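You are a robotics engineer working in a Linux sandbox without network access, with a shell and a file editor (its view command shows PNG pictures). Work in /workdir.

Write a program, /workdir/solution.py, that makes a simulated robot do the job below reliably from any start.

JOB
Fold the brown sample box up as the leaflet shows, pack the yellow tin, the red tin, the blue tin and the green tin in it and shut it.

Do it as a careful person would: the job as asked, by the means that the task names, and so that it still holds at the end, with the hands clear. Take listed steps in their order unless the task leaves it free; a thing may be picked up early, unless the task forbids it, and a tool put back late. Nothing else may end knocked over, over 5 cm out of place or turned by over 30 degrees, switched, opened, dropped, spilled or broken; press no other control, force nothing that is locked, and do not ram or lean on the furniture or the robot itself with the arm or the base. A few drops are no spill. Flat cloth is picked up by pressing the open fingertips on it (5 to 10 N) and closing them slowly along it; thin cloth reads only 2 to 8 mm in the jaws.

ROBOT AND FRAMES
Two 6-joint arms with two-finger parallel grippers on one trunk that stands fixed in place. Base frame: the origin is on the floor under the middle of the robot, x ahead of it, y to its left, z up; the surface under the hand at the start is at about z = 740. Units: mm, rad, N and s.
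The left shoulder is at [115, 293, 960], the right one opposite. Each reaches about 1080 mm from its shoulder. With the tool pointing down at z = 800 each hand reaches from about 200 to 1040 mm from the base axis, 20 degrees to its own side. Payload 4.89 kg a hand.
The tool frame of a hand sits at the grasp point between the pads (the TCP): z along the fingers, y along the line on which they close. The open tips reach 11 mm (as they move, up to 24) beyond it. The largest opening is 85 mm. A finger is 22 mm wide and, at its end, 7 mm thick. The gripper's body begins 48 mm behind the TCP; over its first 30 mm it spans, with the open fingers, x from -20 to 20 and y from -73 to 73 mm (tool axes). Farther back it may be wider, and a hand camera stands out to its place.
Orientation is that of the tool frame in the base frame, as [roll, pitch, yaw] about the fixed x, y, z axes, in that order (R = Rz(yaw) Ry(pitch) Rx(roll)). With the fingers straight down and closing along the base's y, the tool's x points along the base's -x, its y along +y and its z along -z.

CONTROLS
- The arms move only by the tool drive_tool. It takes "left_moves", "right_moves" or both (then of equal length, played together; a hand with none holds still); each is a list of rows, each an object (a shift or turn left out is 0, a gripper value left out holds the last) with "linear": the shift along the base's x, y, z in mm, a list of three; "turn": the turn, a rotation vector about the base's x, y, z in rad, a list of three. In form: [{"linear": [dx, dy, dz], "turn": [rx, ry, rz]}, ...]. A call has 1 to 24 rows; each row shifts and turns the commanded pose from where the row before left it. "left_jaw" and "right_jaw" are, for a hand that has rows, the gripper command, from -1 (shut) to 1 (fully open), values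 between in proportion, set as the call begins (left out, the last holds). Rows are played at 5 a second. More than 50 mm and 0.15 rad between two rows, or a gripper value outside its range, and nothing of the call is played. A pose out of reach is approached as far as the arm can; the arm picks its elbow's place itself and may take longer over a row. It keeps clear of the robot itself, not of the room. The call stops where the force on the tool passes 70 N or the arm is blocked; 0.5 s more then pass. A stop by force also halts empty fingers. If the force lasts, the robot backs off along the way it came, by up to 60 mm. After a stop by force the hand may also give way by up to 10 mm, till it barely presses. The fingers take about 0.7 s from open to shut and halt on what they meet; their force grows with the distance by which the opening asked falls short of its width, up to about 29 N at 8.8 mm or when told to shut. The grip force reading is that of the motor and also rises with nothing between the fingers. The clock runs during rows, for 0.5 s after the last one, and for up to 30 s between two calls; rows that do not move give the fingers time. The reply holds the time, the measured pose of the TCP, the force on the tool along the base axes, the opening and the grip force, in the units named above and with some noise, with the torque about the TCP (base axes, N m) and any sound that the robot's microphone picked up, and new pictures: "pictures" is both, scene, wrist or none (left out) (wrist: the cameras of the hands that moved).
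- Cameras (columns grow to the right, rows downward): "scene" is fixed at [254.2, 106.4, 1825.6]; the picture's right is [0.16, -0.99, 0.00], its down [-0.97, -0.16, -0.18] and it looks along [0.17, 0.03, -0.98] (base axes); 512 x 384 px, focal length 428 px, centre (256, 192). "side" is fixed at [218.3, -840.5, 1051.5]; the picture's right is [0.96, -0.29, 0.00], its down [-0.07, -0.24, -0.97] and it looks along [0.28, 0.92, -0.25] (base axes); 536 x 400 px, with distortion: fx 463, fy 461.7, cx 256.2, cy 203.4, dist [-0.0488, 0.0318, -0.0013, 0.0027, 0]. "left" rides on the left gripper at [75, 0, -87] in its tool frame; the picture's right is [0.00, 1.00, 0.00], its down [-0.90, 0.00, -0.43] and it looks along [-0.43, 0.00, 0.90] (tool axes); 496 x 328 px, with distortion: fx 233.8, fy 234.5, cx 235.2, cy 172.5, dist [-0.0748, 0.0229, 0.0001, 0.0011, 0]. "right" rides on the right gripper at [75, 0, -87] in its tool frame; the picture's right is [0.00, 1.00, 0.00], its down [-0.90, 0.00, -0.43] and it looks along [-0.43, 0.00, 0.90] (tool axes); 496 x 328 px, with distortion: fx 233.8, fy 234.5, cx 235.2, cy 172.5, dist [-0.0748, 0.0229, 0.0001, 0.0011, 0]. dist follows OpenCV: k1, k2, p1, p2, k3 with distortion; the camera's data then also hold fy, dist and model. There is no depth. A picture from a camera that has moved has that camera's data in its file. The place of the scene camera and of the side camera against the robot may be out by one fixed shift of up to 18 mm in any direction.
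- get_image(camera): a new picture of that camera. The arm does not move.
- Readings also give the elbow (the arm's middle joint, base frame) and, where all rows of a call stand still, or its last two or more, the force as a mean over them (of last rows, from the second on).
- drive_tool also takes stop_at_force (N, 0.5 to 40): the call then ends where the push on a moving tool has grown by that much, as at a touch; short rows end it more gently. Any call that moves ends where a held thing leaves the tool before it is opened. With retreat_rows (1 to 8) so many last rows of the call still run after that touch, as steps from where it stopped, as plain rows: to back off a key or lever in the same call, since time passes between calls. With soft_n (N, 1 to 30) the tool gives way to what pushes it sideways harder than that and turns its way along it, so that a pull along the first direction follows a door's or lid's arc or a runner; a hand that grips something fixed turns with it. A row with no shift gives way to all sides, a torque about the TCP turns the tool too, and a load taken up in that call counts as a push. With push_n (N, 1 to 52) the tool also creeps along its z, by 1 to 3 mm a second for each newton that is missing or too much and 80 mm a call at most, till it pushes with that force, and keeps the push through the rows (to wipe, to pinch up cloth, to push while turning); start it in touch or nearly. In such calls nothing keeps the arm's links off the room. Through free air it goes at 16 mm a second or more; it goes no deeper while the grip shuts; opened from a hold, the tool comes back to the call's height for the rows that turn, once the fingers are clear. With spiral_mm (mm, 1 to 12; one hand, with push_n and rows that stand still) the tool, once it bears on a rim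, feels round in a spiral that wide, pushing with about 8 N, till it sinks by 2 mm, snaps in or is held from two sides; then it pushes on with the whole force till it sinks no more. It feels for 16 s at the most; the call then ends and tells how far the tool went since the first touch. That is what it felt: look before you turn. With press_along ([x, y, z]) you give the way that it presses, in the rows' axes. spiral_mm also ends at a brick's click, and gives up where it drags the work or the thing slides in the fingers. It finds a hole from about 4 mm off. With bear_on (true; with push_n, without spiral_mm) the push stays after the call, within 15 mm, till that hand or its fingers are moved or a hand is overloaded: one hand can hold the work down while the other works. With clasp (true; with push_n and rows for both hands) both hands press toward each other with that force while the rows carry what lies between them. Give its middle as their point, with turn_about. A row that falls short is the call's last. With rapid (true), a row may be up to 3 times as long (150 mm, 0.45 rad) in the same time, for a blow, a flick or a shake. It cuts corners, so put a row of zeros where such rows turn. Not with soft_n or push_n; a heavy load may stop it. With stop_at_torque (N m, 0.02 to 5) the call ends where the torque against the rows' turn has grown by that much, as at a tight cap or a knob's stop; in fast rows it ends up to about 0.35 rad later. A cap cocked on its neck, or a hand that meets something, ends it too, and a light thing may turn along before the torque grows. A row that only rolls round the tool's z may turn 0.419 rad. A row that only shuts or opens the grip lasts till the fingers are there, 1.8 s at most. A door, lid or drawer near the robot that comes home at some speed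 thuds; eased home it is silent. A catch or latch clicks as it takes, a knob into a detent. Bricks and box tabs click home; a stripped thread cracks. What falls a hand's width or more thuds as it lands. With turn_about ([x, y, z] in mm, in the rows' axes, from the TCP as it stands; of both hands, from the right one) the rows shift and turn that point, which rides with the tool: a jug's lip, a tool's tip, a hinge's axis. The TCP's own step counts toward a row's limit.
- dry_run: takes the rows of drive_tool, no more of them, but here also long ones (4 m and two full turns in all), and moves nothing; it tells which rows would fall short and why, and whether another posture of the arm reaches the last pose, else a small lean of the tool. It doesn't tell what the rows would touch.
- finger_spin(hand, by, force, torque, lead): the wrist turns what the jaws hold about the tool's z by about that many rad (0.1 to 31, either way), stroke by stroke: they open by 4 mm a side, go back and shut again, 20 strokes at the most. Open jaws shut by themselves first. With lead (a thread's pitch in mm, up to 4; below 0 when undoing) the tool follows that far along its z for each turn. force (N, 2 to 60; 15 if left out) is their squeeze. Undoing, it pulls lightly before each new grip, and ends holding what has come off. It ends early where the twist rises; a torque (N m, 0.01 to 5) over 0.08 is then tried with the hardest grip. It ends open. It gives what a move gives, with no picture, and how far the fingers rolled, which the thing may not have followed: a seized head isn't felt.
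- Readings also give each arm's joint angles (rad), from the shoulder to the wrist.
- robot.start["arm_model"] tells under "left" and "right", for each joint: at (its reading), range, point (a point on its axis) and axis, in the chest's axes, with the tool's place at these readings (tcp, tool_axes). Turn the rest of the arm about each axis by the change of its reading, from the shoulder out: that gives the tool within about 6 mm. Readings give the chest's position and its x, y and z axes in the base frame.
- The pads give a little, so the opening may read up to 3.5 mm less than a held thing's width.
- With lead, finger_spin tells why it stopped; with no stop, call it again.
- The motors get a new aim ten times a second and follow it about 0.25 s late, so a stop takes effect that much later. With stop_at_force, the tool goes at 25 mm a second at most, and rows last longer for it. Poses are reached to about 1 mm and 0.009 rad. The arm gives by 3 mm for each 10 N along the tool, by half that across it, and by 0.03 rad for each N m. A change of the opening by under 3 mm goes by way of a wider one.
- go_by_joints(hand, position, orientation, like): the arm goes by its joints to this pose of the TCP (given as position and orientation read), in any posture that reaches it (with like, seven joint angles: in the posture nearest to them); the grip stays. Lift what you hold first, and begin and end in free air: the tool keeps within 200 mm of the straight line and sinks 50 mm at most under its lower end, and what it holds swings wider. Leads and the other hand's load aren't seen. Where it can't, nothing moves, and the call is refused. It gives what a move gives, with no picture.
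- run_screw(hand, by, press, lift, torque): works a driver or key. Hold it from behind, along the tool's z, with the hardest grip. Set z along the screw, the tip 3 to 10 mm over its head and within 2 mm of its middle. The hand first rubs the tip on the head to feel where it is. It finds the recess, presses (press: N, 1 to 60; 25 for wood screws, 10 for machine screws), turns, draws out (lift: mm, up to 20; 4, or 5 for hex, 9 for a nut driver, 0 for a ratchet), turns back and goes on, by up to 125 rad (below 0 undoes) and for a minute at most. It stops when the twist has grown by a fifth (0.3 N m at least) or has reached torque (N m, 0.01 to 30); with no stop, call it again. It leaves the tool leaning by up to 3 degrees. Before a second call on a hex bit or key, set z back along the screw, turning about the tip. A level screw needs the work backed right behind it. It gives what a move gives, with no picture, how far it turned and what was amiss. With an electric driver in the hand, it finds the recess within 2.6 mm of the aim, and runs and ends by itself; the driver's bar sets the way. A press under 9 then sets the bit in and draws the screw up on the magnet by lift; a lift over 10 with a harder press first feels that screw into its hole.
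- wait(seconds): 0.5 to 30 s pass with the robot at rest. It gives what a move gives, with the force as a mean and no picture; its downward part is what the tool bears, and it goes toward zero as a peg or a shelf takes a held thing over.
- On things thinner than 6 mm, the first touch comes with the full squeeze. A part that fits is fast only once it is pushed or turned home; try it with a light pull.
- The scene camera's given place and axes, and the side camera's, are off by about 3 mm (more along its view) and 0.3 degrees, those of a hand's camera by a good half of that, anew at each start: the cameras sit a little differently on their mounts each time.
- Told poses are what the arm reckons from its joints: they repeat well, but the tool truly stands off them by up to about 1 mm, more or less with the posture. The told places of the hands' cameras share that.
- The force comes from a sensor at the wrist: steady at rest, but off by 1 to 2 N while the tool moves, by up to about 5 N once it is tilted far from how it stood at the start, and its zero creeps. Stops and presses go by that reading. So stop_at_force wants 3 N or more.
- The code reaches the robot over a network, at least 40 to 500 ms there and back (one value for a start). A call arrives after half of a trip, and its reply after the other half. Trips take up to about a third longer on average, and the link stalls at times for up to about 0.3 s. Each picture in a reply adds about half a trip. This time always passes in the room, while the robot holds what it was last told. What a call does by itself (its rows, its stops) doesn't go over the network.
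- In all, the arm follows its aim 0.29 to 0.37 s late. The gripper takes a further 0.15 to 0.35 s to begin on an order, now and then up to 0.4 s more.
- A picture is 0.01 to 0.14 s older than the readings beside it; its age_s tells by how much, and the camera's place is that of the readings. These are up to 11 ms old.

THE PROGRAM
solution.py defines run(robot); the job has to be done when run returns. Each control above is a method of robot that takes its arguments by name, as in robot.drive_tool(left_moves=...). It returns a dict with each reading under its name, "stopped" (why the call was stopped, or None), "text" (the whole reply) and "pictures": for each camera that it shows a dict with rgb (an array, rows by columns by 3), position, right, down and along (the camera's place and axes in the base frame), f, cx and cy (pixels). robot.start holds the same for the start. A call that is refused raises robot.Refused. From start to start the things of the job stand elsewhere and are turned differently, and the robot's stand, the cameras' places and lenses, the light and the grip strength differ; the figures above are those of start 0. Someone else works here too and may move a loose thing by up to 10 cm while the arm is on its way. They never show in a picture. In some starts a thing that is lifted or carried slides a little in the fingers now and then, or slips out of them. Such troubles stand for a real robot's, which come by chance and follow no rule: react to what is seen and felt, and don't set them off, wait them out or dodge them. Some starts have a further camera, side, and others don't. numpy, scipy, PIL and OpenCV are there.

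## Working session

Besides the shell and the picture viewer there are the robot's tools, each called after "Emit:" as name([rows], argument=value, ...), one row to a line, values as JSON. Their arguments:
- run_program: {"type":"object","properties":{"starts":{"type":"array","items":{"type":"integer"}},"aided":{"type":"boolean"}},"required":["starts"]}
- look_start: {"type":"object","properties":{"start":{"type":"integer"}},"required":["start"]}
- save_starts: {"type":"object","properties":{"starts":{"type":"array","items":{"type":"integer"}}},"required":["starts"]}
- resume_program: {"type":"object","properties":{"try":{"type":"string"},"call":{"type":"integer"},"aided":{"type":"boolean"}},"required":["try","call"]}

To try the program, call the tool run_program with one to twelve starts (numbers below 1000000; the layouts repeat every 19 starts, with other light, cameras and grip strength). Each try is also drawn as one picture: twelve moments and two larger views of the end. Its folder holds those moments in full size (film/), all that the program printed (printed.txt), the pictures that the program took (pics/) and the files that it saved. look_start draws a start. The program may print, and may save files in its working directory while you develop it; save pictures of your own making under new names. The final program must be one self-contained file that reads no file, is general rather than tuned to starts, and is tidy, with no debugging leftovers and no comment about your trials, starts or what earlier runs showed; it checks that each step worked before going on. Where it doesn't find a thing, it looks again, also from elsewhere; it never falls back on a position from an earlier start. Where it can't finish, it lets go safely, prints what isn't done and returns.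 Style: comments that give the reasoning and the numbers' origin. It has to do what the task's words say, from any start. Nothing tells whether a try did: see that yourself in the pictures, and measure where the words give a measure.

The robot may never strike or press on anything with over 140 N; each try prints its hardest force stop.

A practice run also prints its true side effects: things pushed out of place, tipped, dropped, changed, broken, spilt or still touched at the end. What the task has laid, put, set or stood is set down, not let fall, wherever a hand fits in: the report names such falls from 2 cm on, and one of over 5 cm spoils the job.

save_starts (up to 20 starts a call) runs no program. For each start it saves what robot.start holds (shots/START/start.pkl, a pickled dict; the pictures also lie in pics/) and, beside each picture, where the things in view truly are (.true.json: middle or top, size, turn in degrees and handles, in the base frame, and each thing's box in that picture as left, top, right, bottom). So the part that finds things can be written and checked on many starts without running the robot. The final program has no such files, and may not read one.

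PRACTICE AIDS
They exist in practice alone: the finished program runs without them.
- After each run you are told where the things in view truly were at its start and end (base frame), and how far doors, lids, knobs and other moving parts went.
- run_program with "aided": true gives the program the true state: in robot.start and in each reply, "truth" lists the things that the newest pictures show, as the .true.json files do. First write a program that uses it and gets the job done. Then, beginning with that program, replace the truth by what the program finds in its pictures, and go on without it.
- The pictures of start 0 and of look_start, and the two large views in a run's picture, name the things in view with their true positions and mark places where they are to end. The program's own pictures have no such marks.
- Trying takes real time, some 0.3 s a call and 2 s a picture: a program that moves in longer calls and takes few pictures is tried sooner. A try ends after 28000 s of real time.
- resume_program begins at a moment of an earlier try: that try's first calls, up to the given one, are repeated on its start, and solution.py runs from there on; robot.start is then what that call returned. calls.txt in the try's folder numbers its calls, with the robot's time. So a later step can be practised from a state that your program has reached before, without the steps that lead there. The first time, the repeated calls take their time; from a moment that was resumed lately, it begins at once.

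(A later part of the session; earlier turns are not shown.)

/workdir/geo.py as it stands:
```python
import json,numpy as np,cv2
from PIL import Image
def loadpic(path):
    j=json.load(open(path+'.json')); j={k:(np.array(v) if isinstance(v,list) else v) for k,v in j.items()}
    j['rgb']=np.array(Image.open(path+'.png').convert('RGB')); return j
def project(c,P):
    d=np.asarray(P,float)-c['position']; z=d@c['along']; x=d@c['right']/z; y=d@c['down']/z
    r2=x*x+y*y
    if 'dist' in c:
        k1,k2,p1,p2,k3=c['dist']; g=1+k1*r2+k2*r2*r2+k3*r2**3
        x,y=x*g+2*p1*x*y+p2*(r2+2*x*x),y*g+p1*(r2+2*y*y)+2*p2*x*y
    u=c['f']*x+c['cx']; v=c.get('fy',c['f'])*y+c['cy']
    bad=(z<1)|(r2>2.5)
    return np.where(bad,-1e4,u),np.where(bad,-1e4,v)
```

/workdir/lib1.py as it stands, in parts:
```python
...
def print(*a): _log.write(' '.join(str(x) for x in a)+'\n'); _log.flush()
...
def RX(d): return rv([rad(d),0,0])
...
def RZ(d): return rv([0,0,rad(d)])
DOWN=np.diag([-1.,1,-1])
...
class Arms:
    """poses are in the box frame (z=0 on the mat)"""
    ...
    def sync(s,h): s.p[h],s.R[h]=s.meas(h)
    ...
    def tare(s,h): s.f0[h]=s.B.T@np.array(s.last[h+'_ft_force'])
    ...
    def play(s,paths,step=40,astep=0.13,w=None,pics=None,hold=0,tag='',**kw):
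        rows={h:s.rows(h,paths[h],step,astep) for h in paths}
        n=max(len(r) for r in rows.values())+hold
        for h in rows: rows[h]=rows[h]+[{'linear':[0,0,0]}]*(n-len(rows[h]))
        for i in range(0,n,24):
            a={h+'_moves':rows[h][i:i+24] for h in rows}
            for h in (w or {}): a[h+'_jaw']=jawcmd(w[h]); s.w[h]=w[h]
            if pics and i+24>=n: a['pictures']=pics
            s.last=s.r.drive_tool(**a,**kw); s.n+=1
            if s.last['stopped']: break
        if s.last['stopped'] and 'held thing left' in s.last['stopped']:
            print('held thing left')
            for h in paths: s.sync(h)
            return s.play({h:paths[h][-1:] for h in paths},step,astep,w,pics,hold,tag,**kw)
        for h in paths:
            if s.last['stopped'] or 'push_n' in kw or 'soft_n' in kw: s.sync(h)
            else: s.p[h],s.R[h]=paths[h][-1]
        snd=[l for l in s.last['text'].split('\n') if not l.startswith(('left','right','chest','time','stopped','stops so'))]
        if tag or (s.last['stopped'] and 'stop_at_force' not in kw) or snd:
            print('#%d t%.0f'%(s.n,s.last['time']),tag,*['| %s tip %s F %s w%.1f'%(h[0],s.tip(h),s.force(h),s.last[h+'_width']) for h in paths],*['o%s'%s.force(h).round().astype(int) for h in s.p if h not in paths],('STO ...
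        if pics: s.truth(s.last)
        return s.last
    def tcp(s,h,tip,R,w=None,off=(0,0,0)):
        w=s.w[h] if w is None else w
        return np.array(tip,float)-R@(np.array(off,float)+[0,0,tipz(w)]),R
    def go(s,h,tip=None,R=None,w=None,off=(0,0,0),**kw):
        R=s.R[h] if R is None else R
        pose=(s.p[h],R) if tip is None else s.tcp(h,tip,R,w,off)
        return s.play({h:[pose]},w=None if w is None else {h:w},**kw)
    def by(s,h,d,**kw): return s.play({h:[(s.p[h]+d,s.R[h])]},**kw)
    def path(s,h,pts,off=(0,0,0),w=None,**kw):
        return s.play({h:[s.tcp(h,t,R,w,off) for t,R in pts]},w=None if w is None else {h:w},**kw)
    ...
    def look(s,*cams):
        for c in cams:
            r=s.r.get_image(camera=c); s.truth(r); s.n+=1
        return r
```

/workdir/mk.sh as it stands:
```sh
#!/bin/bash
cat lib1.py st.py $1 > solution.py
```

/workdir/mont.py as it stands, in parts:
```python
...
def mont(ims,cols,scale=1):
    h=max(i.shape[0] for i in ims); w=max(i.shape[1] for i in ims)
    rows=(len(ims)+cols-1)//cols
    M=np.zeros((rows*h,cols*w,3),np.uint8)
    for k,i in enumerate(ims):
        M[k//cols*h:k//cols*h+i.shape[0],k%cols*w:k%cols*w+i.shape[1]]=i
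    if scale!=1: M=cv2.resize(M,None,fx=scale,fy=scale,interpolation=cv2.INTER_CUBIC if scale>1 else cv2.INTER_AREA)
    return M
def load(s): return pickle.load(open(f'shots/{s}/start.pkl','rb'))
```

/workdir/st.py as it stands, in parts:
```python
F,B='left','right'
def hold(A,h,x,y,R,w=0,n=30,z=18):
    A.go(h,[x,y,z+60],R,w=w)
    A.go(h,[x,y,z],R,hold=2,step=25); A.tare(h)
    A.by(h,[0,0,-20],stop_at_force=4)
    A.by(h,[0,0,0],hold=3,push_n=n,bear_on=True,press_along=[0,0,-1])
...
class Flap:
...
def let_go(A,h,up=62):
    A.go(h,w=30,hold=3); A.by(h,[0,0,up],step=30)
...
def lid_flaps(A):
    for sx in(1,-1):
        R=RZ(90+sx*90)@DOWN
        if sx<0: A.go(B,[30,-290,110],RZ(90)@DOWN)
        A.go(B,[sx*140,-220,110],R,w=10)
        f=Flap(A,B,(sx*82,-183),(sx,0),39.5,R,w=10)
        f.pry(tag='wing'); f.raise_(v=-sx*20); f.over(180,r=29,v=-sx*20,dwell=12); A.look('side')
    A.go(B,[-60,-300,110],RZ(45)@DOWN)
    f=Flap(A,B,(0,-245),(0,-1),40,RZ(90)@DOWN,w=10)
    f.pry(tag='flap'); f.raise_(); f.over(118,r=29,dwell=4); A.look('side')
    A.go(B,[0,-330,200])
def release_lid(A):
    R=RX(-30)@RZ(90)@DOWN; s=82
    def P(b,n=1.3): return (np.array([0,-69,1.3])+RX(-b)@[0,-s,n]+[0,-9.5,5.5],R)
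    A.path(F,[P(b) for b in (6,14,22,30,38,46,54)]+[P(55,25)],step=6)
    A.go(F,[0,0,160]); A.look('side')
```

Emit:
resume_program(try="023_start0", call=183, aided=true)

```text
start 0: the program ran to its end; ended at 369 s after 4 calls; force stops 0; side effects: sample box lid is still touched; picture: runs/024_start0/film.png
truly, at the start (base frame, mm): brown sample box middle [468.0, -100.0, 741.0], turned 173.0 degrees; yellow tin middle [343.0, 262.0, 754.0], turned -122.0 degrees; brown sample box inside top [468.0, -101.0, 743.0], turned 173.0 degrees; red tin middle [413.0, 264.0, 754.0], turned -108.0 degrees; blue tin middle [478.0, 234.0, 754.0], turned -94.0 degrees; green tin middle [548.0, 235.0, 754.0], turned -80.0 degrees; brown sample box left front ear middle [590.0, -19.0, 741.0], turned to -0.0 degrees (shut 90.0, open 0.0); brown sample box front wall middle [480.0, -7.0, 741.0], turned to -0.0 degrees (shut 90.0, open 0.0); brown sample box wall top middle [483.0, 20.0, 741.0], turned to -0.0 degrees (shut 90.0, open 0.0); brown sample box left side middle [578.0, -113.0, 741.0], turned to 0.0 degrees (shut 90.0, open 0.0); brown sample box inner wall middle [487.0, 47.0, 741.0], turned to 0.0 degrees (shut 90.0, open 0.0); sample box leaflet middle [805.0, -105.0, 873.0], turned -83.0 degrees; brown sample box left back ear middle [566.0, -205.0, 741.0], turned to 0.0 degrees (shut 90.0, open 0.0); brown sample box right front ear middle [370.0, 9.0, 741.0], turned to -0.0 degrees (shut 90.0, open 0.0); brown sample box back wall middle [457.0, -192.0, 741.0], turned to -0.0 degrees (shut 90.0, open 0.0); brown sample box right side middle [358.0, -86.0, 741.0], turned to 0.0 degrees (shut 90.0, open 0.0)
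truly, at the end (base frame, mm): brown sample box middle [480.0, -65.0, 782.0], turned -180.0 degrees; yellow tin middle [343.0, 262.0, 754.0], turned -122.0 degrees; brown sample box inside top [480.0, -67.0, 782.0], turned -180.0 degrees; red tin middle [413.0, 264.0, 754.0], turned -108.0 degrees; blue tin middle [478.0, 234.0, 754.0], turned -94.0 degrees; green tin middle [548.0, 235.0, 754.0], turned -80.0 degrees; brown sample box lid middle [481.0, -233.0, 741.0], turned to 0.1 degrees (shut 90.0, open 0.0); brown sample box left lid wing middle [579.0, -236.0, 750.0], turned to 27.9 degrees (shut 90.0, open 0.0); brown sample box back wall middle [480.0, -145.0, 741.0], turned to 36.0 degrees (shut 90.0, open 0.0); brown sample box right back ear middle [420.0, -134.0, 762.0], turned to 87.4 degrees (shut 90.0, open 0.0); brown sample box left back ear middle [540.0, -133.0, 762.0], turned to 87.3 degrees (shut 90.0, open 0.0); brown sample box right lid wing middle [381.0, -236.0, 742.0], turned to 0.3 degrees (shut 90.0, open 0.0); brown sample box lid flap middle [481.0, -316.0, 741.0], turned to 0.1 degrees (shut 90.0, open 0.0); brown sample box right side middle [393.0, -80.0, 802.0], turned to 89.1 degrees (shut 90.0, open 0.0); brown sample box left side middle [567.0, -79.0, 802.0], turned to 90.0 degrees (shut 90.0, open 0.0); brown sample box wall top middle [480.0, -40.0, 860.0], turned to 85.5 degrees (shut 90.0, open 0.0)
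truly, parts that move: brown sample box left front ear turns from 90 (shut) to 0 (open) degrees: -0 at the start, -0 to 90 on the way, 89.6 at the end; brown sample box front wall turns from 90 (shut) to 0 (open) degrees: -0 at the start, -0 to 90.5 on the way, 89.4 at the end; brown sample box wall top turns from 90 (shut) to 0 (open) degrees: -0 at the start, -0 to 86.3 on the way, 85.5 at the end; brown sample box left side turns from 90 (shut) to 0 (open) degrees: 0 at the start, 0 to 90.1 on the way, 90 at the end; brown sample box inner wall turns from 90 (shut) to 0 (open) degrees: 0 at the start, 0 to 94.7 on the way, 93.6 at the end; brown sample box left back ear turns from 90 (shut) to 0 (open) degrees: 0 at the start, -0.7 to 158.1 on the way, 87.3 at the end; brown sample box right front ear turns from 90 (shut) to 0 (open) degrees: -0 at the start, -0 to 90 on the way, 89.6 at the end; brown sample box back wall turns from 90 (shut) to 0 (open) degrees: -0 at the start, -0.1 to 90.5 on the way, 36 at the end
```

```bash
cd /workdir && ./lg | cut -c1-400
```

```text
runs/024_start0
time: 366.9
left_position: [480.3, -198.6, 768.5]
left_orientation: [-3.142, -0.54, -1.58]
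left_ft_force: [-1.0, -0.1, 31.4]
left_still pressing with: 30
left_moment: [0.22, 0.57, -0.17]
left_width: 32.0
left_grasp_force: 4.3
left_joint angles: [0.658, 0.803, 0.0, 1.691, 2.841, 1.15, 2.293]
left_elbow: [297.9, 228.1, 1254.9]
right_position: [620.5, -233.1, 767.3]
right_orientation: [-3.141, 0.0, 0.002]
right_ft_force: [0.7, 0.5, 0.5]
right_moment: [-0.07, 0.11, 0.0]
right_width: 10.2
right_grasp_force: 0.0
right_joint angles: [0.093, 0.578, 0.0, 1.894, 2.471, 1.571, -3.051]
right_elbow: [290.0, -391.9, 1315.9]
right joints allow a turn about the tool's z of: [6.109, 0.0]
chest position: [-0.7, 0.2, 959.7]
chest axes: [[1.0, 0.0, 0.0005], [0.0, 1.0, -0.0002], [-0.0005, 0.0002, 1.0]]
right hand would fall short: row 4 (row 4: joint 6 at its end (1 is at the shoulder); short by 7.0 mm and 0.017 rad; another posture of the arm reaches the last pose)
#1 raised u46.7 z3.1 N0.6 Fz-0.1;
time: 368.6
left_position: [480.3, -198.6, 768.5]
left_orientation: [-3.142, -0.54, -1.58]
left_ft_force: [-0.9, -0.5, 31.3]
left_still pressing with: 30
left_moment: [0.27, 0.58, -0.19]
left_width: 32.0
left_grasp_force: 4.3
left_joint angles: [0.658, 0.803, 0.0, 1.691, 2.841, 1.15, 2.293]
left_elbow: [297.9, 228.1, 1254.9]
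right_position: [619.7, -246.8, 767.4]
right_orientation: [3.133, -0.002, -0.007]
right_ft_force: [0.6, 0.2, -0.1]
right_moment: [-0.02, 0.11, 0.0]
right_width: 10.2
right_grasp_force: 0.1
right_joint angles: [0.073, 0.571, 0.0, 1.908, 2.478, 1.58, -3.061]
right_elbow: [287.9, -396.1, 1318.2]
right hand out of reach, approached as far as the arm can: row 4 (row 4: joint 6 at its end (1 is at the shoulder); short by 7.0 mm and 0.017 rad)
right joints allow a turn about the tool's z of: [6.109, 0.0]
chest position: [-0.7, 0.2, 959.7]
chest axes: [[1.0, 0.0, 0.0005], [0.0, 1.0, -0.0002], [-0.0005, 0.0002, 1.0]]
 T: box [0. -15. 42.] dyaw 0 tilt 36; Lw 28 BW 36 Rbe 87 Lbe 87 Rs 89 Ls 90 WT 86 IW 94
 T: box [0. -15. 42.] dyaw 0 tilt 36; Lw 28 BW 36 Rbe 87 Lbe 87 Rs 89 Ls 90 WT 86
```

```bash
cd /workdir
cat lst.py; python - <<'E'
import json,glob
t=json.load(open(glob.glob('/workdir/shots/0/pics/*scene*.true.json')[0]))
T=t['things'] if isinstance(t,dict) else t
for x in T: 
    if 'sample box ' not in x['name'] or 'leaflet' in x['name'] or 'inside' in x['name']: print(x)
E
```

```text
import json,glob
for s in range(19):
    T={}
    for f in glob.glob(f'shots/{s}/pics/*.true.json'):
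        for t in json.load(open(f))['things']: T[t['name']]=t
    b=T['brown sample box']; l=T.get('sample box leaflet',{})
    print(s,b['centre'],b['size'],b['yaw'],T.get('brown sample box inside',{}).get('size'),'leaf',l.get('centre'),l.get('yaw'),[ (T[k]['centre'],T[k]['size']) for k in T if 'tin' in k][:4])
    if s==0: print(list(T))
{'name': 'brown sample box', 'centre': [468.0, -100.0, 741.0], 'size': [173.0, 138.0, 3.0], 'yaw': 173.0, 'tilt': 0, 'foot_top_z': [740.0, 743.0], 'box': [317, 155, 385, 233]}
{'name': 'yellow tin', 'centre': [343.0, 262.0, 754.0], 'size': [40.0, 40.0, 20.0], 'yaw': -122.0, 'tilt': 0, 'foot_top_z': [744.0, 764.0], 'box': [196, 210, 212, 226]}
{'name': 'brown sample box inside', 'top': [468.0, -101.0, 743.0], 'size': [146.0, 101.0], 'yaw': 173.0}
{'name': 'red tin', 'centre': [413.0, 264.0, 754.0], 'size': [40.0, 40.0, 20.0], 'yaw': -108.0, 'tilt': 0, 'foot_top_z': [744.0, 764.0], 'box': [200, 182, 216, 199]}
{'name': 'blue tin', 'centre': [478.0, 234.0, 754.0], 'size': [40.0, 40.0, 20.0], 'yaw': -94.0, 'tilt': 0, 'foot_top_z': [744.0, 764.0], 'box': [216, 160, 232, 177]}
{'name': 'green tin', 'centre': [548.0, 235.0, 754.0], 'size': [40.0, 40.0, 20.0], 'yaw': -80.0, 'tilt': 0, 'foot_top_z': [744.0, 764.0], 'box': [221, 134, 236, 150]}
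{'name': 'sample box leaflet', 'centre': [805.0, -105.0, 873.0], 'size': [420.0, 193.0, 265.0], 'yaw': -83.0, 'tilt': 0, 'foot_top_z': [740.0, 1005.0], 'box': [290, 0, 498, 104]}
```

```bash
cd /workdir && cat mont.py; python - <<'E'
from mont import *
import pickle,cv2,numpy as np
from geo import *
ims=[]
for s in range(19):
    st=pickle.load(open(f'shots/{s}/start.pkl','rb')); c=st['pictures']['scene']
    xs=np.arange(1000,0,-3.); ys=np.arange(650,-750,-3.)
    X,Y=np.meshgrid(xs,ys,indexing='ij'); P=np.stack([X,Y,np.full_like(X,740)],-1).reshape(-1,3)
    uv=project(c,P).reshape(*X.shape,2).astype(np.float32)
    im=cv2.remap(c['rgb'],uv[...,0]-.5,uv[...,1]-.5,cv2.INTER_LINEAR)
    for x in (300,500,700): cv2.line(im,(0,int((1000-x)/3)),(12,int((1000-x)/3)),(255,0,0),1)
    cv2.drawMarker(im,(int((650+80)/3),int((1000-480)/3)),(255,0,0),0,12)
    cv2.putText(im,str(s),(2,20),0,.7,(255,0,0),2); ims.append(im)
Image.fromarray(mont(ims,4)).save('v/a.png')
E
```

```text
import sys,pickle,numpy as np,cv2
from PIL import Image
def mont(ims,cols,scale=1):
    h=max(i.shape[0] for i in ims); w=max(i.shape[1] for i in ims)
    rows=(len(ims)+cols-1)//cols
    M=np.zeros((rows*h,cols*w,3),np.uint8)
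    for k,i in enumerate(ims):
        M[k//cols*h:k//cols*h+i.shape[0],k%cols*w:k%cols*w+i.shape[1]]=i
    if scale!=1: M=cv2.resize(M,None,fx=scale,fy=scale,interpolation=cv2.INTER_CUBIC if scale>1 else cv2.INTER_AREA)
    return M
def load(s): return pickle.load(open(f'shots/{s}/start.pkl','rb'))Traceback (most recent call last):
  File "<stdin>", line 9, in <module>
AttributeError: 'tuple' object has no attribute 'reshape'
```

View /workdir/v/a.png

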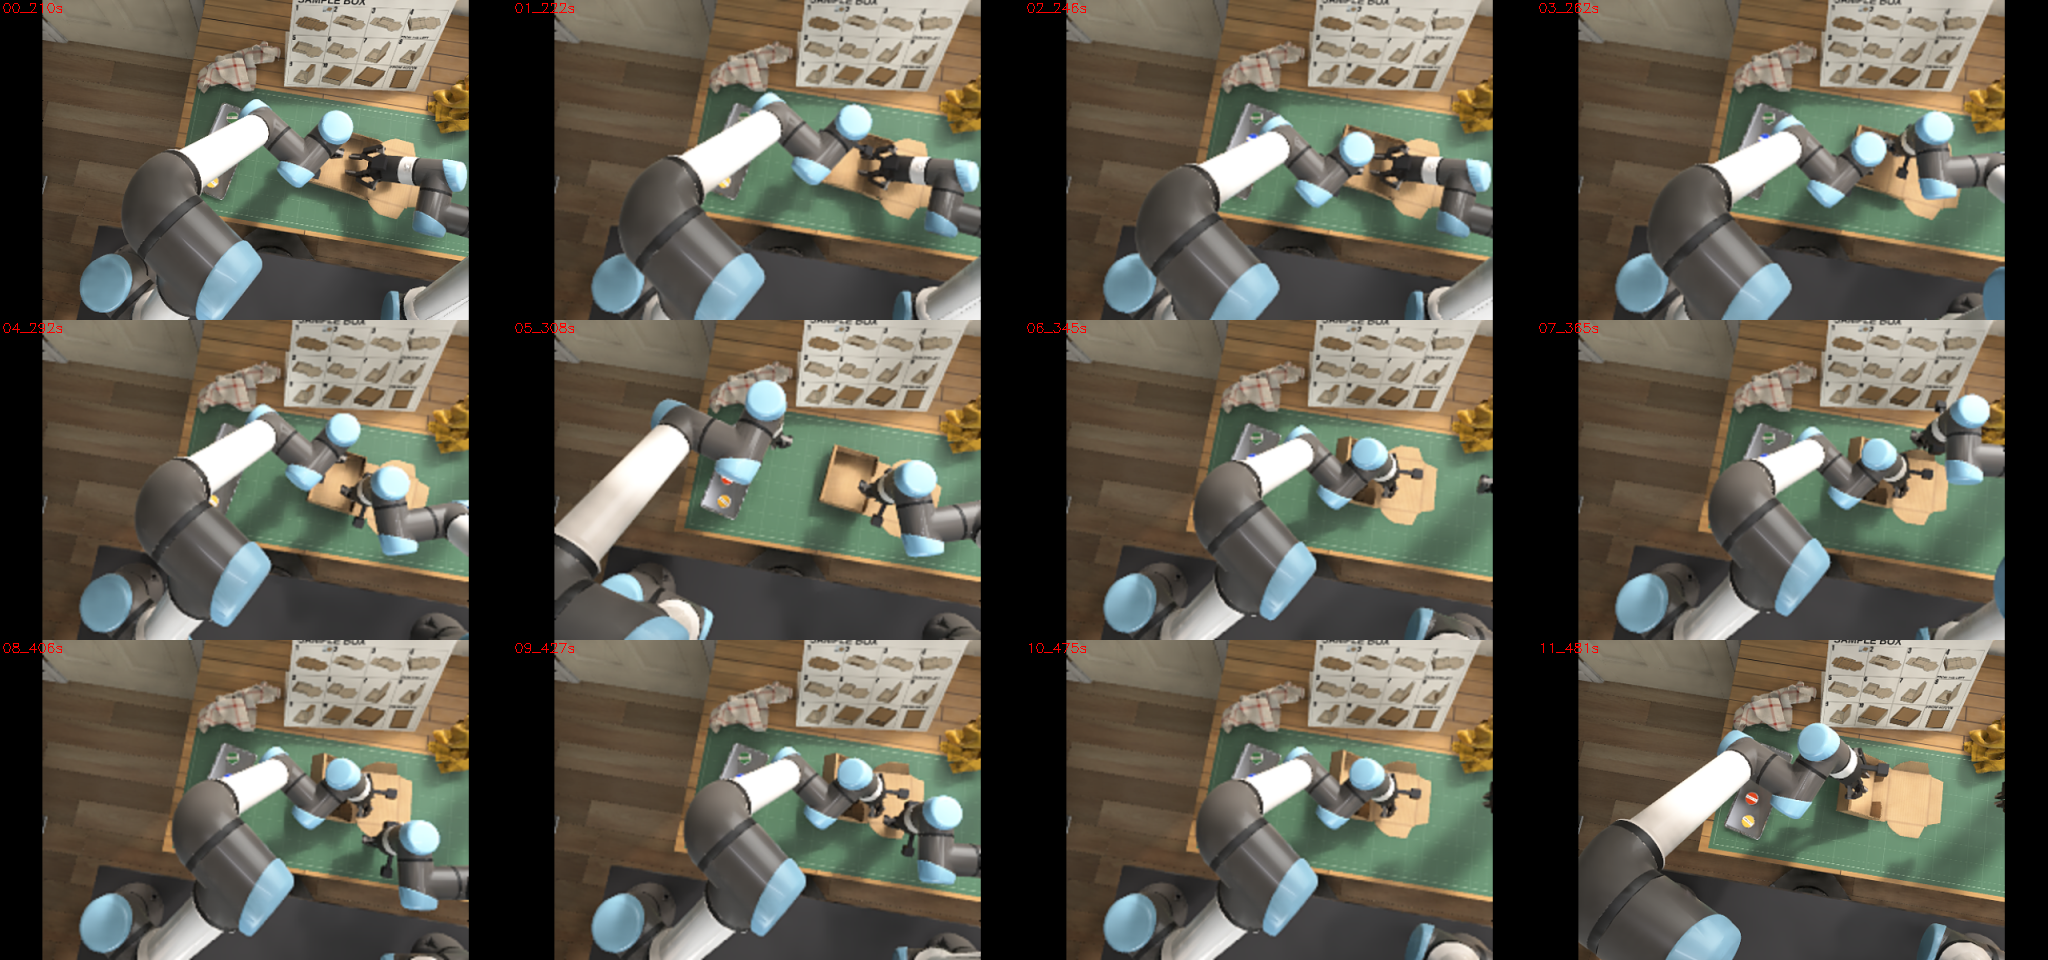

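```bash
cd /workdir && cat geo.py; python - <<'E'
from mont import *
import pickle,cv2,numpy as np
from geo import *
ims=[]
for s in range(19):
    st=pickle.load(open(f'shots/{s}/start.pkl','rb')); c=st['pictures']['scene']
    xs=np.arange(950,50,-3.); ys=np.arange(650,-750,-3.)
    X,Y=np.meshgrid(xs,ys,indexing='ij'); P=np.stack([X,Y,np.full_like(X,740)],-1)
    u,v=project(c,P)[:2]
    im=cv2.remap(c['rgb'],u.astype(np.float32)-.5,v.astype(np.float32)-.5,cv2.INTER_LINEAR)
    for x in (300,500,700): cv2.line(im,(0,int((950-x)/3)),(12,int((950-x)/3)),(255,0,0),1)
    cv2.drawMarker(im,(int((650+80)/3),int((950-480)/3)),(255,0,0),0,12)
    cv2.putText(im,str(s),(2,20),0,.7,(255,0,0),2); ims.append(im)
Image.fromarray(mont(ims,4)).save('v/a.png')
E
```

```text
import json,numpy as np,cv2
from PIL import Image
def loadpic(path):
    j=json.load(open(path+'.json')); j={k:(np.array(v) if isinstance(v,list) else v) for k,v in j.items()}
    j['rgb']=np.array(Image.open(path+'.png').convert('RGB')); return j
def project(c,P):
    d=np.asarray(P,float)-c['position']; z=d@c['along']; x=d@c['right']/z; y=d@c['down']/z
    r2=x*x+y*y
    if 'dist' in c:
        k1,k2,p1,p2,k3=c['dist']; g=1+k1*r2+k2*r2*r2+k3*r2**3
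        x,y=x*g+2*p1*x*y+p2*(r2+2*x*x),y*g+p1*(r2+2*y*y)+2*p2*x*y
    u=c['f']*x+c['cx']; v=c.get('fy',c['f'])*y+c['cy']
    bad=(z<1)|(r2>2.5)
    return np.where(bad,-1e4,u),np.where(bad,-1e4,v)
```

View /workdir/v/a.png

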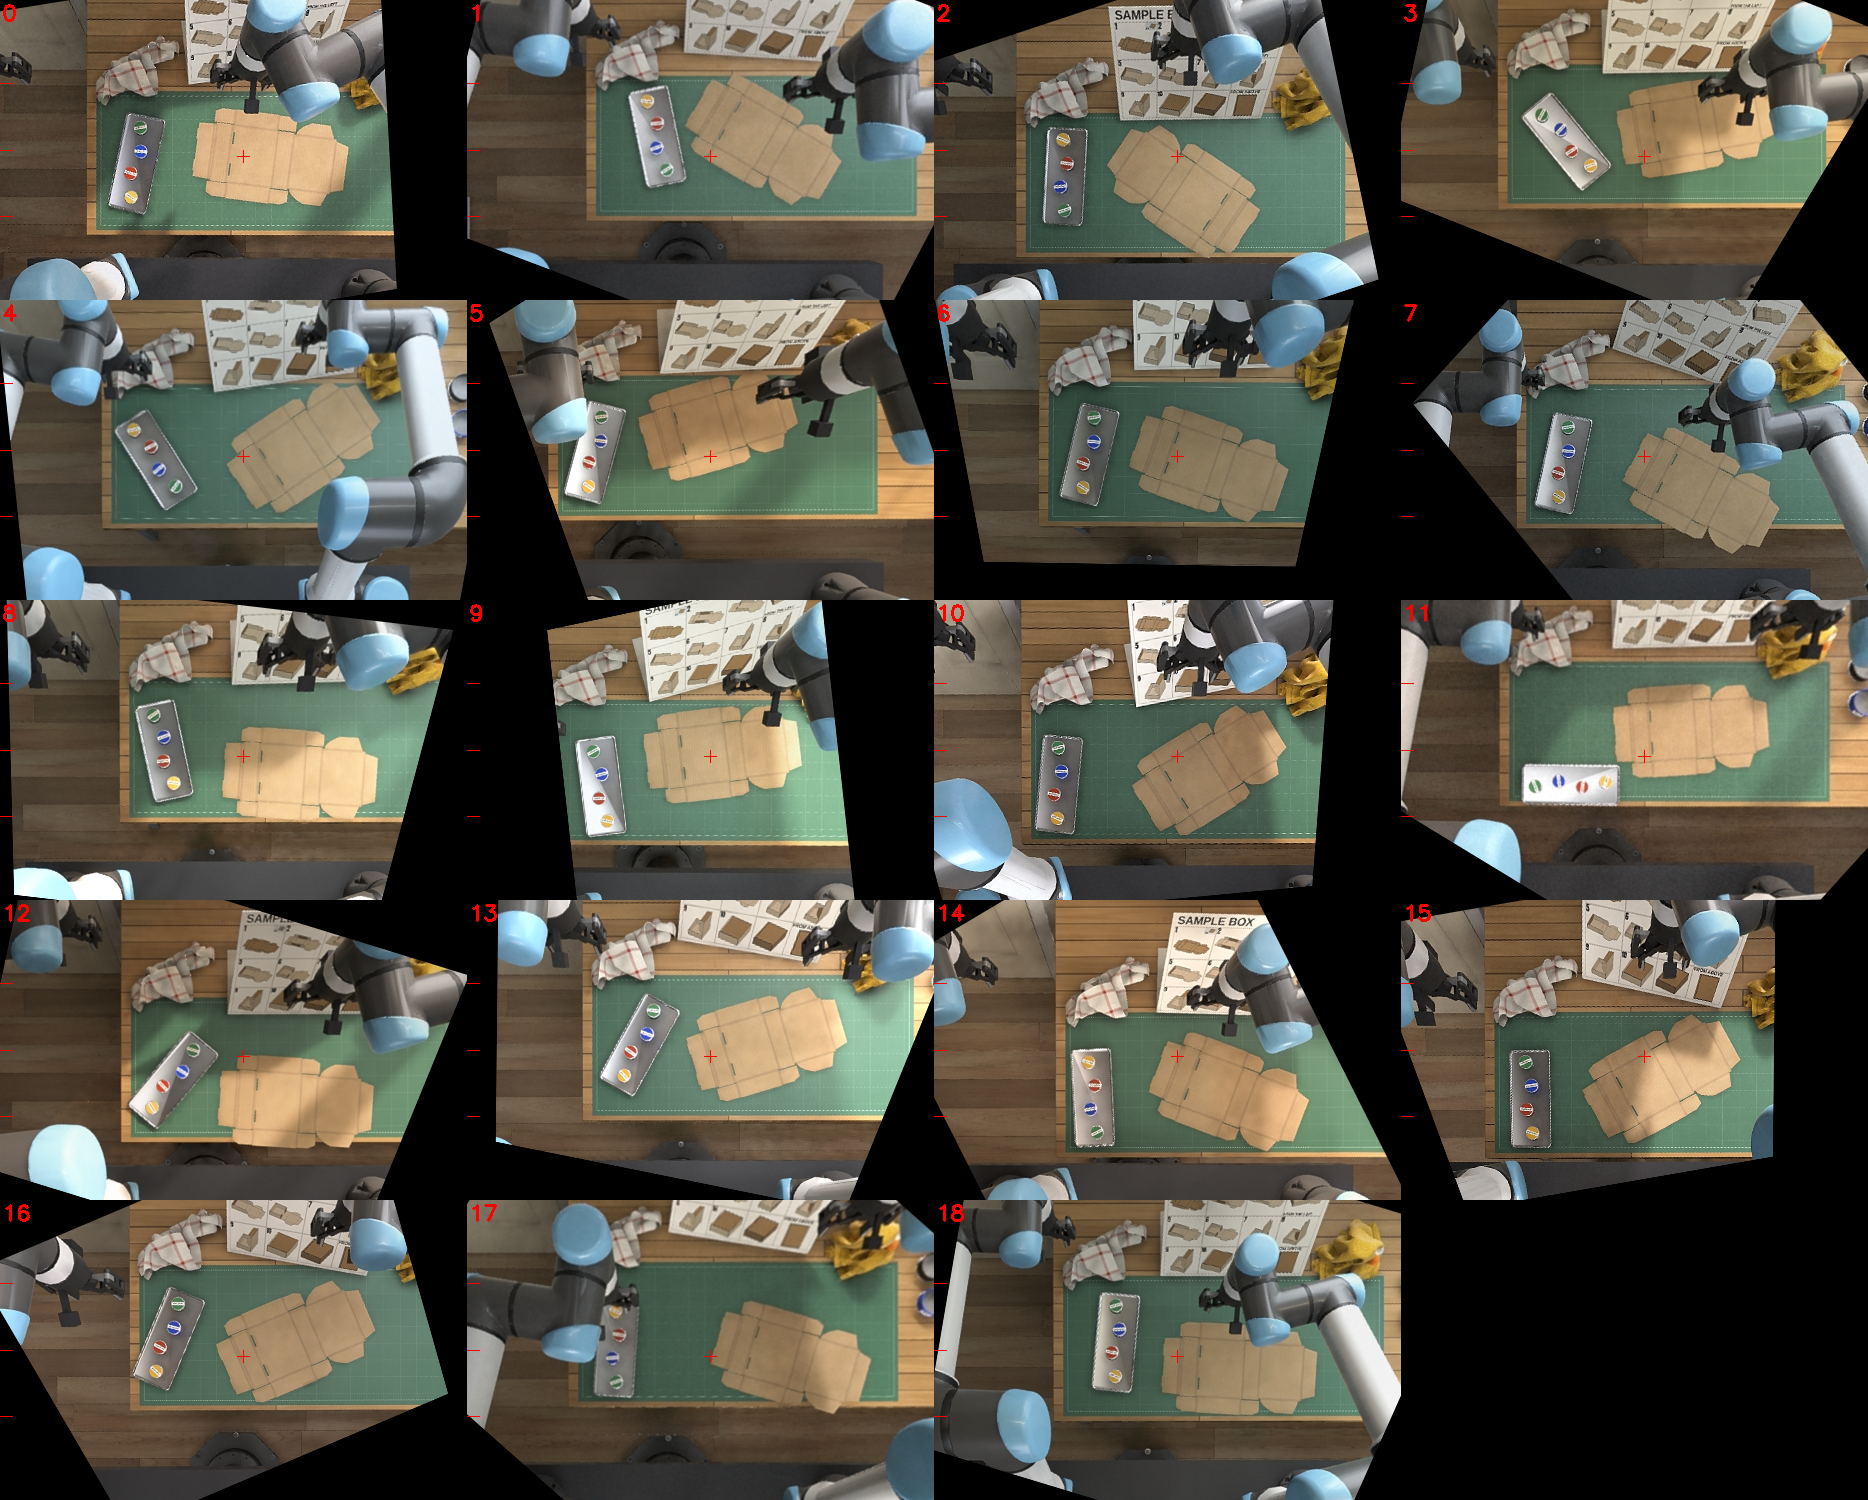

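```bash
cd /workdir
python - <<'E'
s=open('lib1.py').read()
s=s.replace("""            if s.last['stopped']: break
""","""            if 'out of reach' in s.last['text'] and not s.last['stopped']:
                print([l for l in s.last['text'].split('\\n') if 'out of reach' in l]); s.last['stopped']='           reach'
            if s.last['stopped']: break
""")
open('lib1.py','w').write(s)
s=open('st.py').read()
s=s.replace("R=RZ(90+sx*90)@DOWN\n","R=RZ(85+sx*85)@DOWN\n")
s+='''
def right_tray(A,a0=36):
    def P(a,up=0): return (np.array([0,-69,1.3])+RX(a)@[0,134.5,14.7+up],RX(a)@DOWN)
    A.go(F,[0,-20,230],RZ(45)@DOWN); A.path(F,[P(a0,75)],w=36); A.path(F,[P(a0,5)],step=25)
    A.path(F,[P(a) for a in np.linspace(a0,0,7)],w=0,hold=2,tag='righted'); let_go(A,F,90); A.look('side')
def pack(A,tins):
    R=RZ(-90)@DOWN
    for (x,y),(px,py) in zip(tins,[(32,-26),(-32,-26),(32,21),(-32,21)]):
        q=A.B.T@(np.array([x,y,740.])-A.O)
        A.go(F,[q[0],q[1],110],R,w=60); A.go(F,[q[0],q[1],10],R,hold=1); A.tare(F); A.go(F,w=0,hold=5,tag='grip'); A.w[F]=40
        A.go(F,[q[0],q[1],100],R,hold=3,tag='lifted'); A.go(F,[px,py,100],R); A.go(F,[px,py,14],R,step=25,hold=2); A.tare(F)
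        A.by(F,[0,0,-10],stop_at_force=3,tag='set'); A.go(F,w=49,hold=3); A.by(F,[0,0,95])
    A.look('side')
def shut(A):
    RF=RX(-45)@RZ(-90)@DOWN
    hold(A,F,0,65.5-7.8,RF,w=60,n=22,z=66)
    H=np.array([0,-69,49.3]); C=np.array([0,-69,1.3])
    def Up(U,b): return A.tcp(B,U,RX(90-b)@DOWN,85,(0,42.5,0))
    def Lo(b,zl=29): return A.tcp(B,[0,-70.3,zl],RX(90-b)@DOWN,85,(0,-42.5,0))
    bw=lambda a,r: C+RX(-a)@[0,-r,-1.3]
    ld=lambda f,s: H+RX(f)@[0,s,1.3]
    A.play({B:[Up([0,-260,170],35),Up([0,-240,95],35)]},w={B:85})
    A.play({B:[Up(bw(a,r),35) for a,r in((30,165),(37,160),(45,155),(55,148),(65,140),(75,132),(85,124),(90,119))]},step=12,hold=2,tag='bw up'); A.look('side')
    A.play({B:[Up(ld(f,70),35) for f in range(84,44,-6)]+[Lo(35),Lo(40)]},step=10,hold=2,tag='lid 38'); A.look('side')
    A.by(F,[0,12,16],step=10,hold=1); A.sync(F); A.go(F,[0,115,62],RF)
    A.play({B:[Lo(b) for b in (44,48,51)]},hold=2,tag='lid 25'); A.look('side')
    def Fc(y,z): return A.tcp(F,[0,y,z],RF,60,(11,0,0))
    A.play({F:[Fc(100,100),Fc(70,92),Fc(58,80),Fc(51,70)]},step=8,hold=2,tag='tuck'); A.look('side')
    A.play({B:[Lo(b) for b in (54,57,60,63)],F:[Fc(51,69),Fc(51,68),Fc(53,68),Fc(56,68)]},hold=2,tag='lid 13'); A.look('side')
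    A.play({F:[Fc(110,90)]})
    A.play({B:[Lo(b) for b in (66,69,72,75,77)]},hold=3,tag='lid 0'); A.look('side')
    A.go(F,[0,40,80],RF); A.go(F,[0,40,66],RF,hold=2); A.tare(F); A.by(F,[0,0,-16],stop_at_force=12,tag='press'); A.look('side')
    A.by(B,[0,-40,60]); A.look('side'); A.by(F,[0,0,20],step=5); A.by(F,[0,40,80]); A.look('side'); A.last=A.r.wait(seconds=10); A.look('side')
'''
open('st.py','w').write(s)
E
cat > e5.py <<'E'
def run(robot):
    A=Arms(robot,(480,-50),0); A.w[F]=30
    lid_flaps(A); release_lid(A); right_tray(A)
    pack(A,[(343,262),(413,264),(478,234),(548,235)])
    shut(A)
E
./mk.sh e5.py; python -c "
import numpy as np
exec(open('lib1.py').read().split('SHORT')[0].replace('_log=open','#').replace('def print','def _p'))
print((RX(-45)@RZ(-90)@DOWN).round(2)); print((RX(55)@DOWN).round(2))"
```

```text
[[-0.   1.   0. ]
 [ 0.7  0.  -0.7]
 [-0.7 -0.  -0.7]]
[[-1.   0.   0. ]
 [ 0.   0.6  0.8]
 [ 0.   0.8 -0.6]]
```

Emit:
resume_program(try="023_start0", call=174, aided=true)

```text
start 0: the program ran to its end; ended at 615 s after 138 calls; force stops 6, the hardest at 90 N; side effects: none; picture: runs/025_start0/film.png
truly, at the start (base frame, mm): brown sample box middle [468.0, -100.0, 741.0], turned 173.0 degrees; yellow tin middle [343.0, 262.0, 754.0], turned -122.0 degrees; brown sample box inside top [468.0, -101.0, 743.0], turned 173.0 degrees; red tin middle [413.0, 264.0, 754.0], turned -108.0 degrees; blue tin middle [478.0, 234.0, 754.0], turned -94.0 degrees; green tin middle [548.0, 235.0, 754.0], turned -80.0 degrees; brown sample box left front ear middle [590.0, -19.0, 741.0], turned to -0.0 degrees (shut 90.0, open 0.0); brown sample box front wall middle [480.0, -7.0, 741.0], turned to -0.0 degrees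 (shut 90.0, open 0.0); brown sample box wall top middle [483.0, 20.0, 741.0], turned to -0.0 degrees (shut 90.0, open 0.0); brown sample box left side middle [578.0, -113.0, 741.0], turned to 0.0 degrees (shut 90.0, open 0.0); brown sample box inner wall middle [487.0, 47.0, 741.0], turned to 0.0 degrees (shut 90.0, open 0.0); sample box leaflet middle [805.0, -105.0, 873.0], turned -83.0 degrees; brown sample box left back ear middle [566.0, -205.0, 741.0], turned to 0.0 degrees (shut 90.0, open 0.0); brown sample box right front ear middle [370.0, 9.0, 741.0], turned to -0.0 degrees (shut 90.0, open 0.0); brown sample box back wall middle [457.0, -192.0, 741.0], turned to -0.0 degrees (shut 90.0, open 0.0); brown sample box right side middle [358.0, -86.0, 741.0], turned to 0.0 degrees (shut 90.0, open 0.0)
truly, at the end (base frame, mm): brown sample box middle [499.0, 123.0, 741.0], turned 178.0 degrees; yellow tin middle [514.0, 101.0, 753.0], turned -124.0 degrees; brown sample box inside top [499.0, 121.0, 743.0], turned 178.0 degrees; red tin middle [448.0, 105.0, 753.0], turned -111.0 degrees; blue tin middle [519.0, 145.0, 753.0], turned -96.0 degrees; green tin middle [455.0, 146.0, 753.0], turned -83.0 degrees; brown sample box lid flap middle [491.0, -122.0, 812.0], turned to -47.9 degrees (shut 90.0, open 0.0); brown sample box lid middle [493.0, -47.0, 791.0], turned to 0.2 degrees (shut 90.0, open 0.0); brown sample box right lid wing middle [393.0, -46.0, 792.0], turned to 0.0 degrees (shut 90.0, open 0.0); brown sample box left lid wing middle [573.0, -44.0, 808.0], turned to 97.1 degrees (shut 90.0, open 0.0); brown sample box right back ear middle [437.0, 59.0, 766.0], turned to 88.1 degrees (shut 90.0, open 0.0); brown sample box back wall middle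 [496.0, 32.0, 752.0], turned to 26.1 degrees (shut 90.0, open 0.0); brown sample box left back ear middle [557.0, 54.0, 766.0], turned to 87.9 degrees (shut 90.0, open 0.0); brown sample box right side middle [412.0, 126.0, 766.0], turned to 89.1 degrees (shut 90.0, open 0.0); brown sample box wall top middle [501.0, 189.0, 790.0], turned to 88.0 degrees (shut 90.0, open 0.0); brown sample box left side middle [586.0, 120.0, 766.0], turned to 89.2 degrees (shut 90.0, open 0.0)
truly, parts that move: brown sample box left front ear turns from 90 (shut) to 0 (open) degrees: -0 at the start, -0 to 90 on the way, 89.6 at the end; brown sample box front wall turns from 90 (shut) to 0 (open) degrees: -0 at the start, -0 to 90.5 on the way, 89.4 at the end; brown sample box wall top turns from 90 (shut) to 0 (open) degrees: -0 at the start, -0 to 89.5 on the way, 88 at the end; brown sample box left side turns from 90 (shut) to 0 (open) degrees: 0 at the start, 0 to 90.1 on the way, 89.2 at the end; brown sample box inner wall turns from 90 (shut) to 0 (open) degrees: 0 at the start, 0 to 94.7 on the way, 91.2 at the end; brown sample box left back ear turns from 90 (shut) to 0 (open) degrees: 0 at the start, -0.7 to 158.1 on the way, 87.9 at the end; brown sample box right front ear turns from 90 (shut) to 0 (open) degrees: -0 at the start, -0 to 90.4 on the way, 89.6 at the end; brown sample box back wall turns from 90 (shut) to 0 (open) degrees: -0 at the start, -0.1 to 90.9 on the way, 26.1 at the end
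```

```bash
cd /workdir && ./lg | cut -c1-300
```

```text
runs/025_start0
#7 wing pry L41.9 z0.3 u41.9 z0.3 N12.4 Fz0.6; u37.3 z18.8 N11.4 Fz1.2; u21.9 z35.5 N7.5 Fz5.9;
#9 raised u22.2 z20.1 N3.6 Fz0.0;
#10 over u-28.2 z6.4 N0.8 Fz9.7;
 T: box [0. -15. 42.] dyaw 0 tilt 36; BW 36 Lw 97 Rbe 87 Lbe 87 Rs 89 Ls 90 WT 86 IW 94
#18 t390 | r tip [-133.2 -183.2 0.3] F [-0.3 -0.4 0.5] w10.2 o[1 -1 4] STOP row 6 (right hand): passed its limit 
#19 t392 | r tip [-128.8 -183.3 0.5] F [0.4 0.1 0.] w10.2 o[3 -1 2] STOP row 3 (right hand): passed its limit 
#20 t393 | r tip [-121.5 -182.8 0.3] F [0. 0. 0.2] w10.2 o[1 -1 1] STOP row 3 (right hand): passed its limit 
#22 wing pry L24.5 z0.3 u40.2 z0.0 N0.3 Fz0.5; u35.8 z0.2 N-0.4 Fz0.0; u28.5 z0.0 N0.0 Fz0.2; u24.5 z0.0 N0.3 Fz4.1; u19.6 z10.4 N0.6 Fz-0.4;
#25 wing pry L24.5 z0.3 u21.0 z-0.2 N0.6 Fz0.2; u20.5 z10.3 N0.1 Fz-0.5;
#28 wing pry L24.5 z0.3 u21.9 z0.0 N0.1 Fz0.6; u19.4 z10.7 N0.4 Fz-0.1;
#31 wing pry L24.5 z0.3 u22.2 z0.2 N0.3 Fz-0.1; u19.8 z10.8 N0.4 Fz0.2;
#33 raised u12.6 z12.9 N0.3 Fz0.2;
#34 over u-28.8 z3.8 N0.0 Fz-0.1;
 T: box [11. -12. 42.] dyaw 3 tilt 36; BW 36 Rbe 87 Lbe 87 Lw 97 Rs 89 Ls 90 WT 86 IW 94
#45 flap pry L28.3 z0.4 u38.0 z0.1 N1.8 Fz2.7; u34.3 z-0.1 N2.0 Fz3.2; u31.0 z0.0 N2.3 Fz3.0; u28.3 z0.0 N2.6 Fz3.3; u23.0 z11.4 N0.2 Fz-0.4;
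#48 flap pry L28.3 z0.4 u25.7 z0.0 N1.9 Fz3.0; u22.7 z11.4 N-0.3 Fz-0.6;
#51 flap pry L28.3 z0.4 u25.9 z0.1 N2.1 Fz2.9; u22.4 z11.5 N-0.7 Fz-0.6;
#54 flap pry L28.3 z0.4 u25.9 z-0.1 N3.4 Fz5.4; u23.0 z11.5 N-0.2 Fz-0.6;
#56 raised u14.8 z13.2 N0.4 Fz-0.1;
#57 over u-12.4 z27.0 N0.1 Fz-0.5;
 T: box [16. 3. 42.] dyaw 1 tilt 36; Fl 1 BW 36 Rbe 87 Lw 97 Lbe 87 Rs 89 Ls 90 WT 86 IW 94
 T: box [16. 3. 42.] dyaw 1 tilt 36; WT 86 FW 89 IW 94 Rfe 90 Lfe 90 Rs 89 Ls 90 Rbe 87 Lbe 87 BW 36 Fl 1
#67 t487 righted | l tip [3.5 60.8 35.9] F [0.2 -0.6 2.3] w9.6 o[0 0 0] STOP row 9 (left hand): passed its limit a 
 T: box [17. -5. 1.] dyaw 0 tilt 0; WT 88 IW 91 FW 89 Rfe 90 Lfe 90 Fl 1 Rs 89 Ls 90 Rbe 87 Lbe 87
#73 t498 grip | l tip [-137.8 312.5 7.4] F [0.2 -1.1 0.7] w40.0 o[0 0 0] 
#74 t500 lifted | l tip [-137.5 312.8 100.9] F [0.2 -0.3 -0.2] w40.0 o[0 0 -1] 
#77 t506 set | l tip [32.1 -25.7 6.7] F [0.1 -0.3 0.6] w40.0 o[0 1 -1] STOP row 1 (left hand): changed by as much 
#82 t516 grip | l tip [-67.7 313.8 6.3] F [0.3 -0.5 0.3] w40.0 o[0 0 0] 
#83 t518 lifted | l tip [-67.6 313.8 99.7] F [0.6 -0.7 -1.] w40.0 o[0 0 0] 
#86 t523 set | l tip [-32.3 -26.2 10.8] F [1. 0.7 -0.1] w40.0 o[0 0 0] STOP row 1 (left hand): changed by as much 
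#91 t533 grip | l tip [-2.4 284.1 6.5] F [-0.2 -0.3 0.7] w40.0 o[1 1 0] 
#92 t535 lifted | l tip [-1.7 284.1 100.] F [0.2 -0.3 0.1] w40.0 o[0 0 0] 
#95 t542 set | l tip [32.4 20.7 5.7] F [-0.5 -0.9 0.9] w40.0 o[0 0 0] STOP row 1 (left hand): changed by as much 
#100 t552 grip | l tip [68. 285.4 6.4] F [-0.6 -0.1 0.5] w39.7 o[0 0 0] 
#101 t554 lifted | l tip [67.8 285.7 99.5] F [0.1 0.3 0.] w39.7 o[0 0 0] 
#104 t559 set | l tip [-31.5 21. 8.5] F [0.8 0.5 0.4] w39.7 o[1 0 0] STOP row 1 (left hand): changed by as much 
 T: box [11. -4. 1.] dyaw 1 tilt 0; WT 88 Rfe 90 Rs 89 IW 91 FW 89 Rbe 87 Lfe 90 Fl 1 BW 36 Ls 90 Lbe 87 Lid -1
#113 t578 bw up | r tip [3.9 -116.7 111.6] F [-0.3 -3.6 8.6] w85.8 o[0 0 5] STOP row 20 (right hand): passed its limit 
 T: box [13. 1. 1.] dyaw 1 tilt 0; WT 88 Lid -26 Fl -86 FW 90 IW 91 Rfe 90 Lfe 90 Lw 97 BW 91 Rs 89 Rbe 98 Ls 90
#115 t580 lid 38 | r tip [5.8 -105.4 114.8] F [-0.6 -2.4 8.] w85.8 o[-1 1 3] STOP row 4 (right hand): passed its limit 
 T: box [14. 2. 1.] dyaw 1 tilt 0; WT 88 Lid -22 Fl -92 FW 90 IW 91 Rfe 90 Lfe 90 Lw 97 BW 91 Rs 89 Rbe 95 Lbe 95
#119 t585 lid 25 | r tip [-0.4 -37.5 54.8] F [-1.3 -0.1 0.7] w85.1 o[0 -1 0] 
 T: box [18. 154. 1.] dyaw -1 tilt 0; Lid -22 Fl -54 Rbe 88 BW 48 Rs 89 WT 88 Lbe 88 IW 91 Lw 97 FW 89 Rfe 90
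#121 t589 tuck | l tip [0.1 42.3 77.8] F [-0.3 -0.2 -0.5] w60.2 o[-1 0 1] 
 T: box [18. 154. 1.] dyaw -1 tilt 0; Lid -23 Fl -54 BW 48 Rbe 88 Lbe 88 Lw 97 Rs 89 Ls 89 WT 88 IW 91 FW 89
#123 t591 lid 13 | r tip [-0.5 -33.3 48.] F [0.3 -1.2 1.8] w85.8 | l tip [-0. 47.7 75.7] F [-0.1 -0.5 -0.3] w60.2 
 T: box [19. 161. 1.] dyaw -2 tilt 0; Lid -21 Fl -58 BW 48 Rbe 88 Lbe 88 Lw 97 Rs 89 Ls 89 WT 88 IW 91 FW 89 Rfe 90
#126 t595 lid 0 | r tip [-0.1 -28.8 38.6] F [-0.2 -1.7 3.2] w85.8 o[0 0 -1] 
 T: box [20. 178. 1.] dyaw -2 tilt 0; Lid 17 Fl -57 Rbe 88 Lw 97 BW 16 Lbe 88 Rs 89 WT 88 Ls 89 IW 91 FW 89
#130 t599 press | l tip [0.1 39.5 50.] F [-0.8 0.3 -0.2] w60.2 o[0 0 3] 
 T: box [20. 179. 1.] dyaw -2 tilt 0; Lid 18 Fl -57 BW 15 Rbe 88 Lw 97 Lbe 88 Rs 89 Ls 89 IW 91 WT 88 FW 89
 T: box [19. 173. 1.] dyaw -2 tilt 0; Fl -48 BW 26 Rbe 88 Lbe 88 Lw 97 Rs 89 Ls 89 IW 91 WT 88
 T: box [19. 173. 1.] dyaw -2 tilt 0; Fl -48 Lw 97 Rbe 88 BW 26 Lbe 88 Rs 89 WT 88 Ls 89 IW 91
 T: box [19. 173. 1.] dyaw -2 tilt 0; Fl -48 Lw 97 Rbe 88 BW 26 Lbe 88 Rs 89 WT 88 Ls 89 IW 91
```

```bash
cd /workdir && cat runs/025_start0/printed.txt | tail; sed -n 185,196p runs/025_start0/calls.txt; cat > e5.py <<'E'
def run(robot):
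    A=Arms(robot,(480,-50),0); A.w[F]=30; A.w[B]=10
    def show():
        print([l for l in A.last['text'].split('\n') if l.startswith(('stop','right_ft','right_mom','right_pos','right_ori','right_joint','right hand','heard'))])
    A.last=robot.start; show()
    f=Flap(A,B,(-82,-183),(-1,0),39.5,DOWN,w=10); f.z=0.3
    A.path(B,[f.P(43.5,-1),f.P(36.5,-1)],step=3,hold=2); show(); A.look('side','right')
    A.path(B,[f.P(32.5,-1)],step=3,hold=2); show(); A.look('side','right')
    for (x,y,yaw) in [(-150,-183,0),(-150,-183,8),(-133,-260,0),(-180,-230,0),(-180,-230,8),(-140,-120,0)]:
        R=RZ(yaw)@DOWN
        A.by(B,[0,0,20]); A.go(B,[x-12,y,20],R); A.go(B,[x-12,y,3],R,step=10); A.go(B,[x-12,y,-.7],R,step=2)
        A.go(B,[x,y,-.7],R,step=3,hold=2,tag='slide %s'%yaw)
E
./mk.sh e5.py
```

```text
185 378.0 s drive_tool
186 378.3 s get_image
187 381.3 s drive_tool
188 384.6 s drive_tool
189 385.8 s drive_tool
190 387.5 s drive_tool
191 388.7 s drive_tool
192 390.5 s drive_tool
193 391.6 s drive_tool
194 393.1 s drive_tool
195 394.6 s drive_tool
196 397.6 s drive_tool
```

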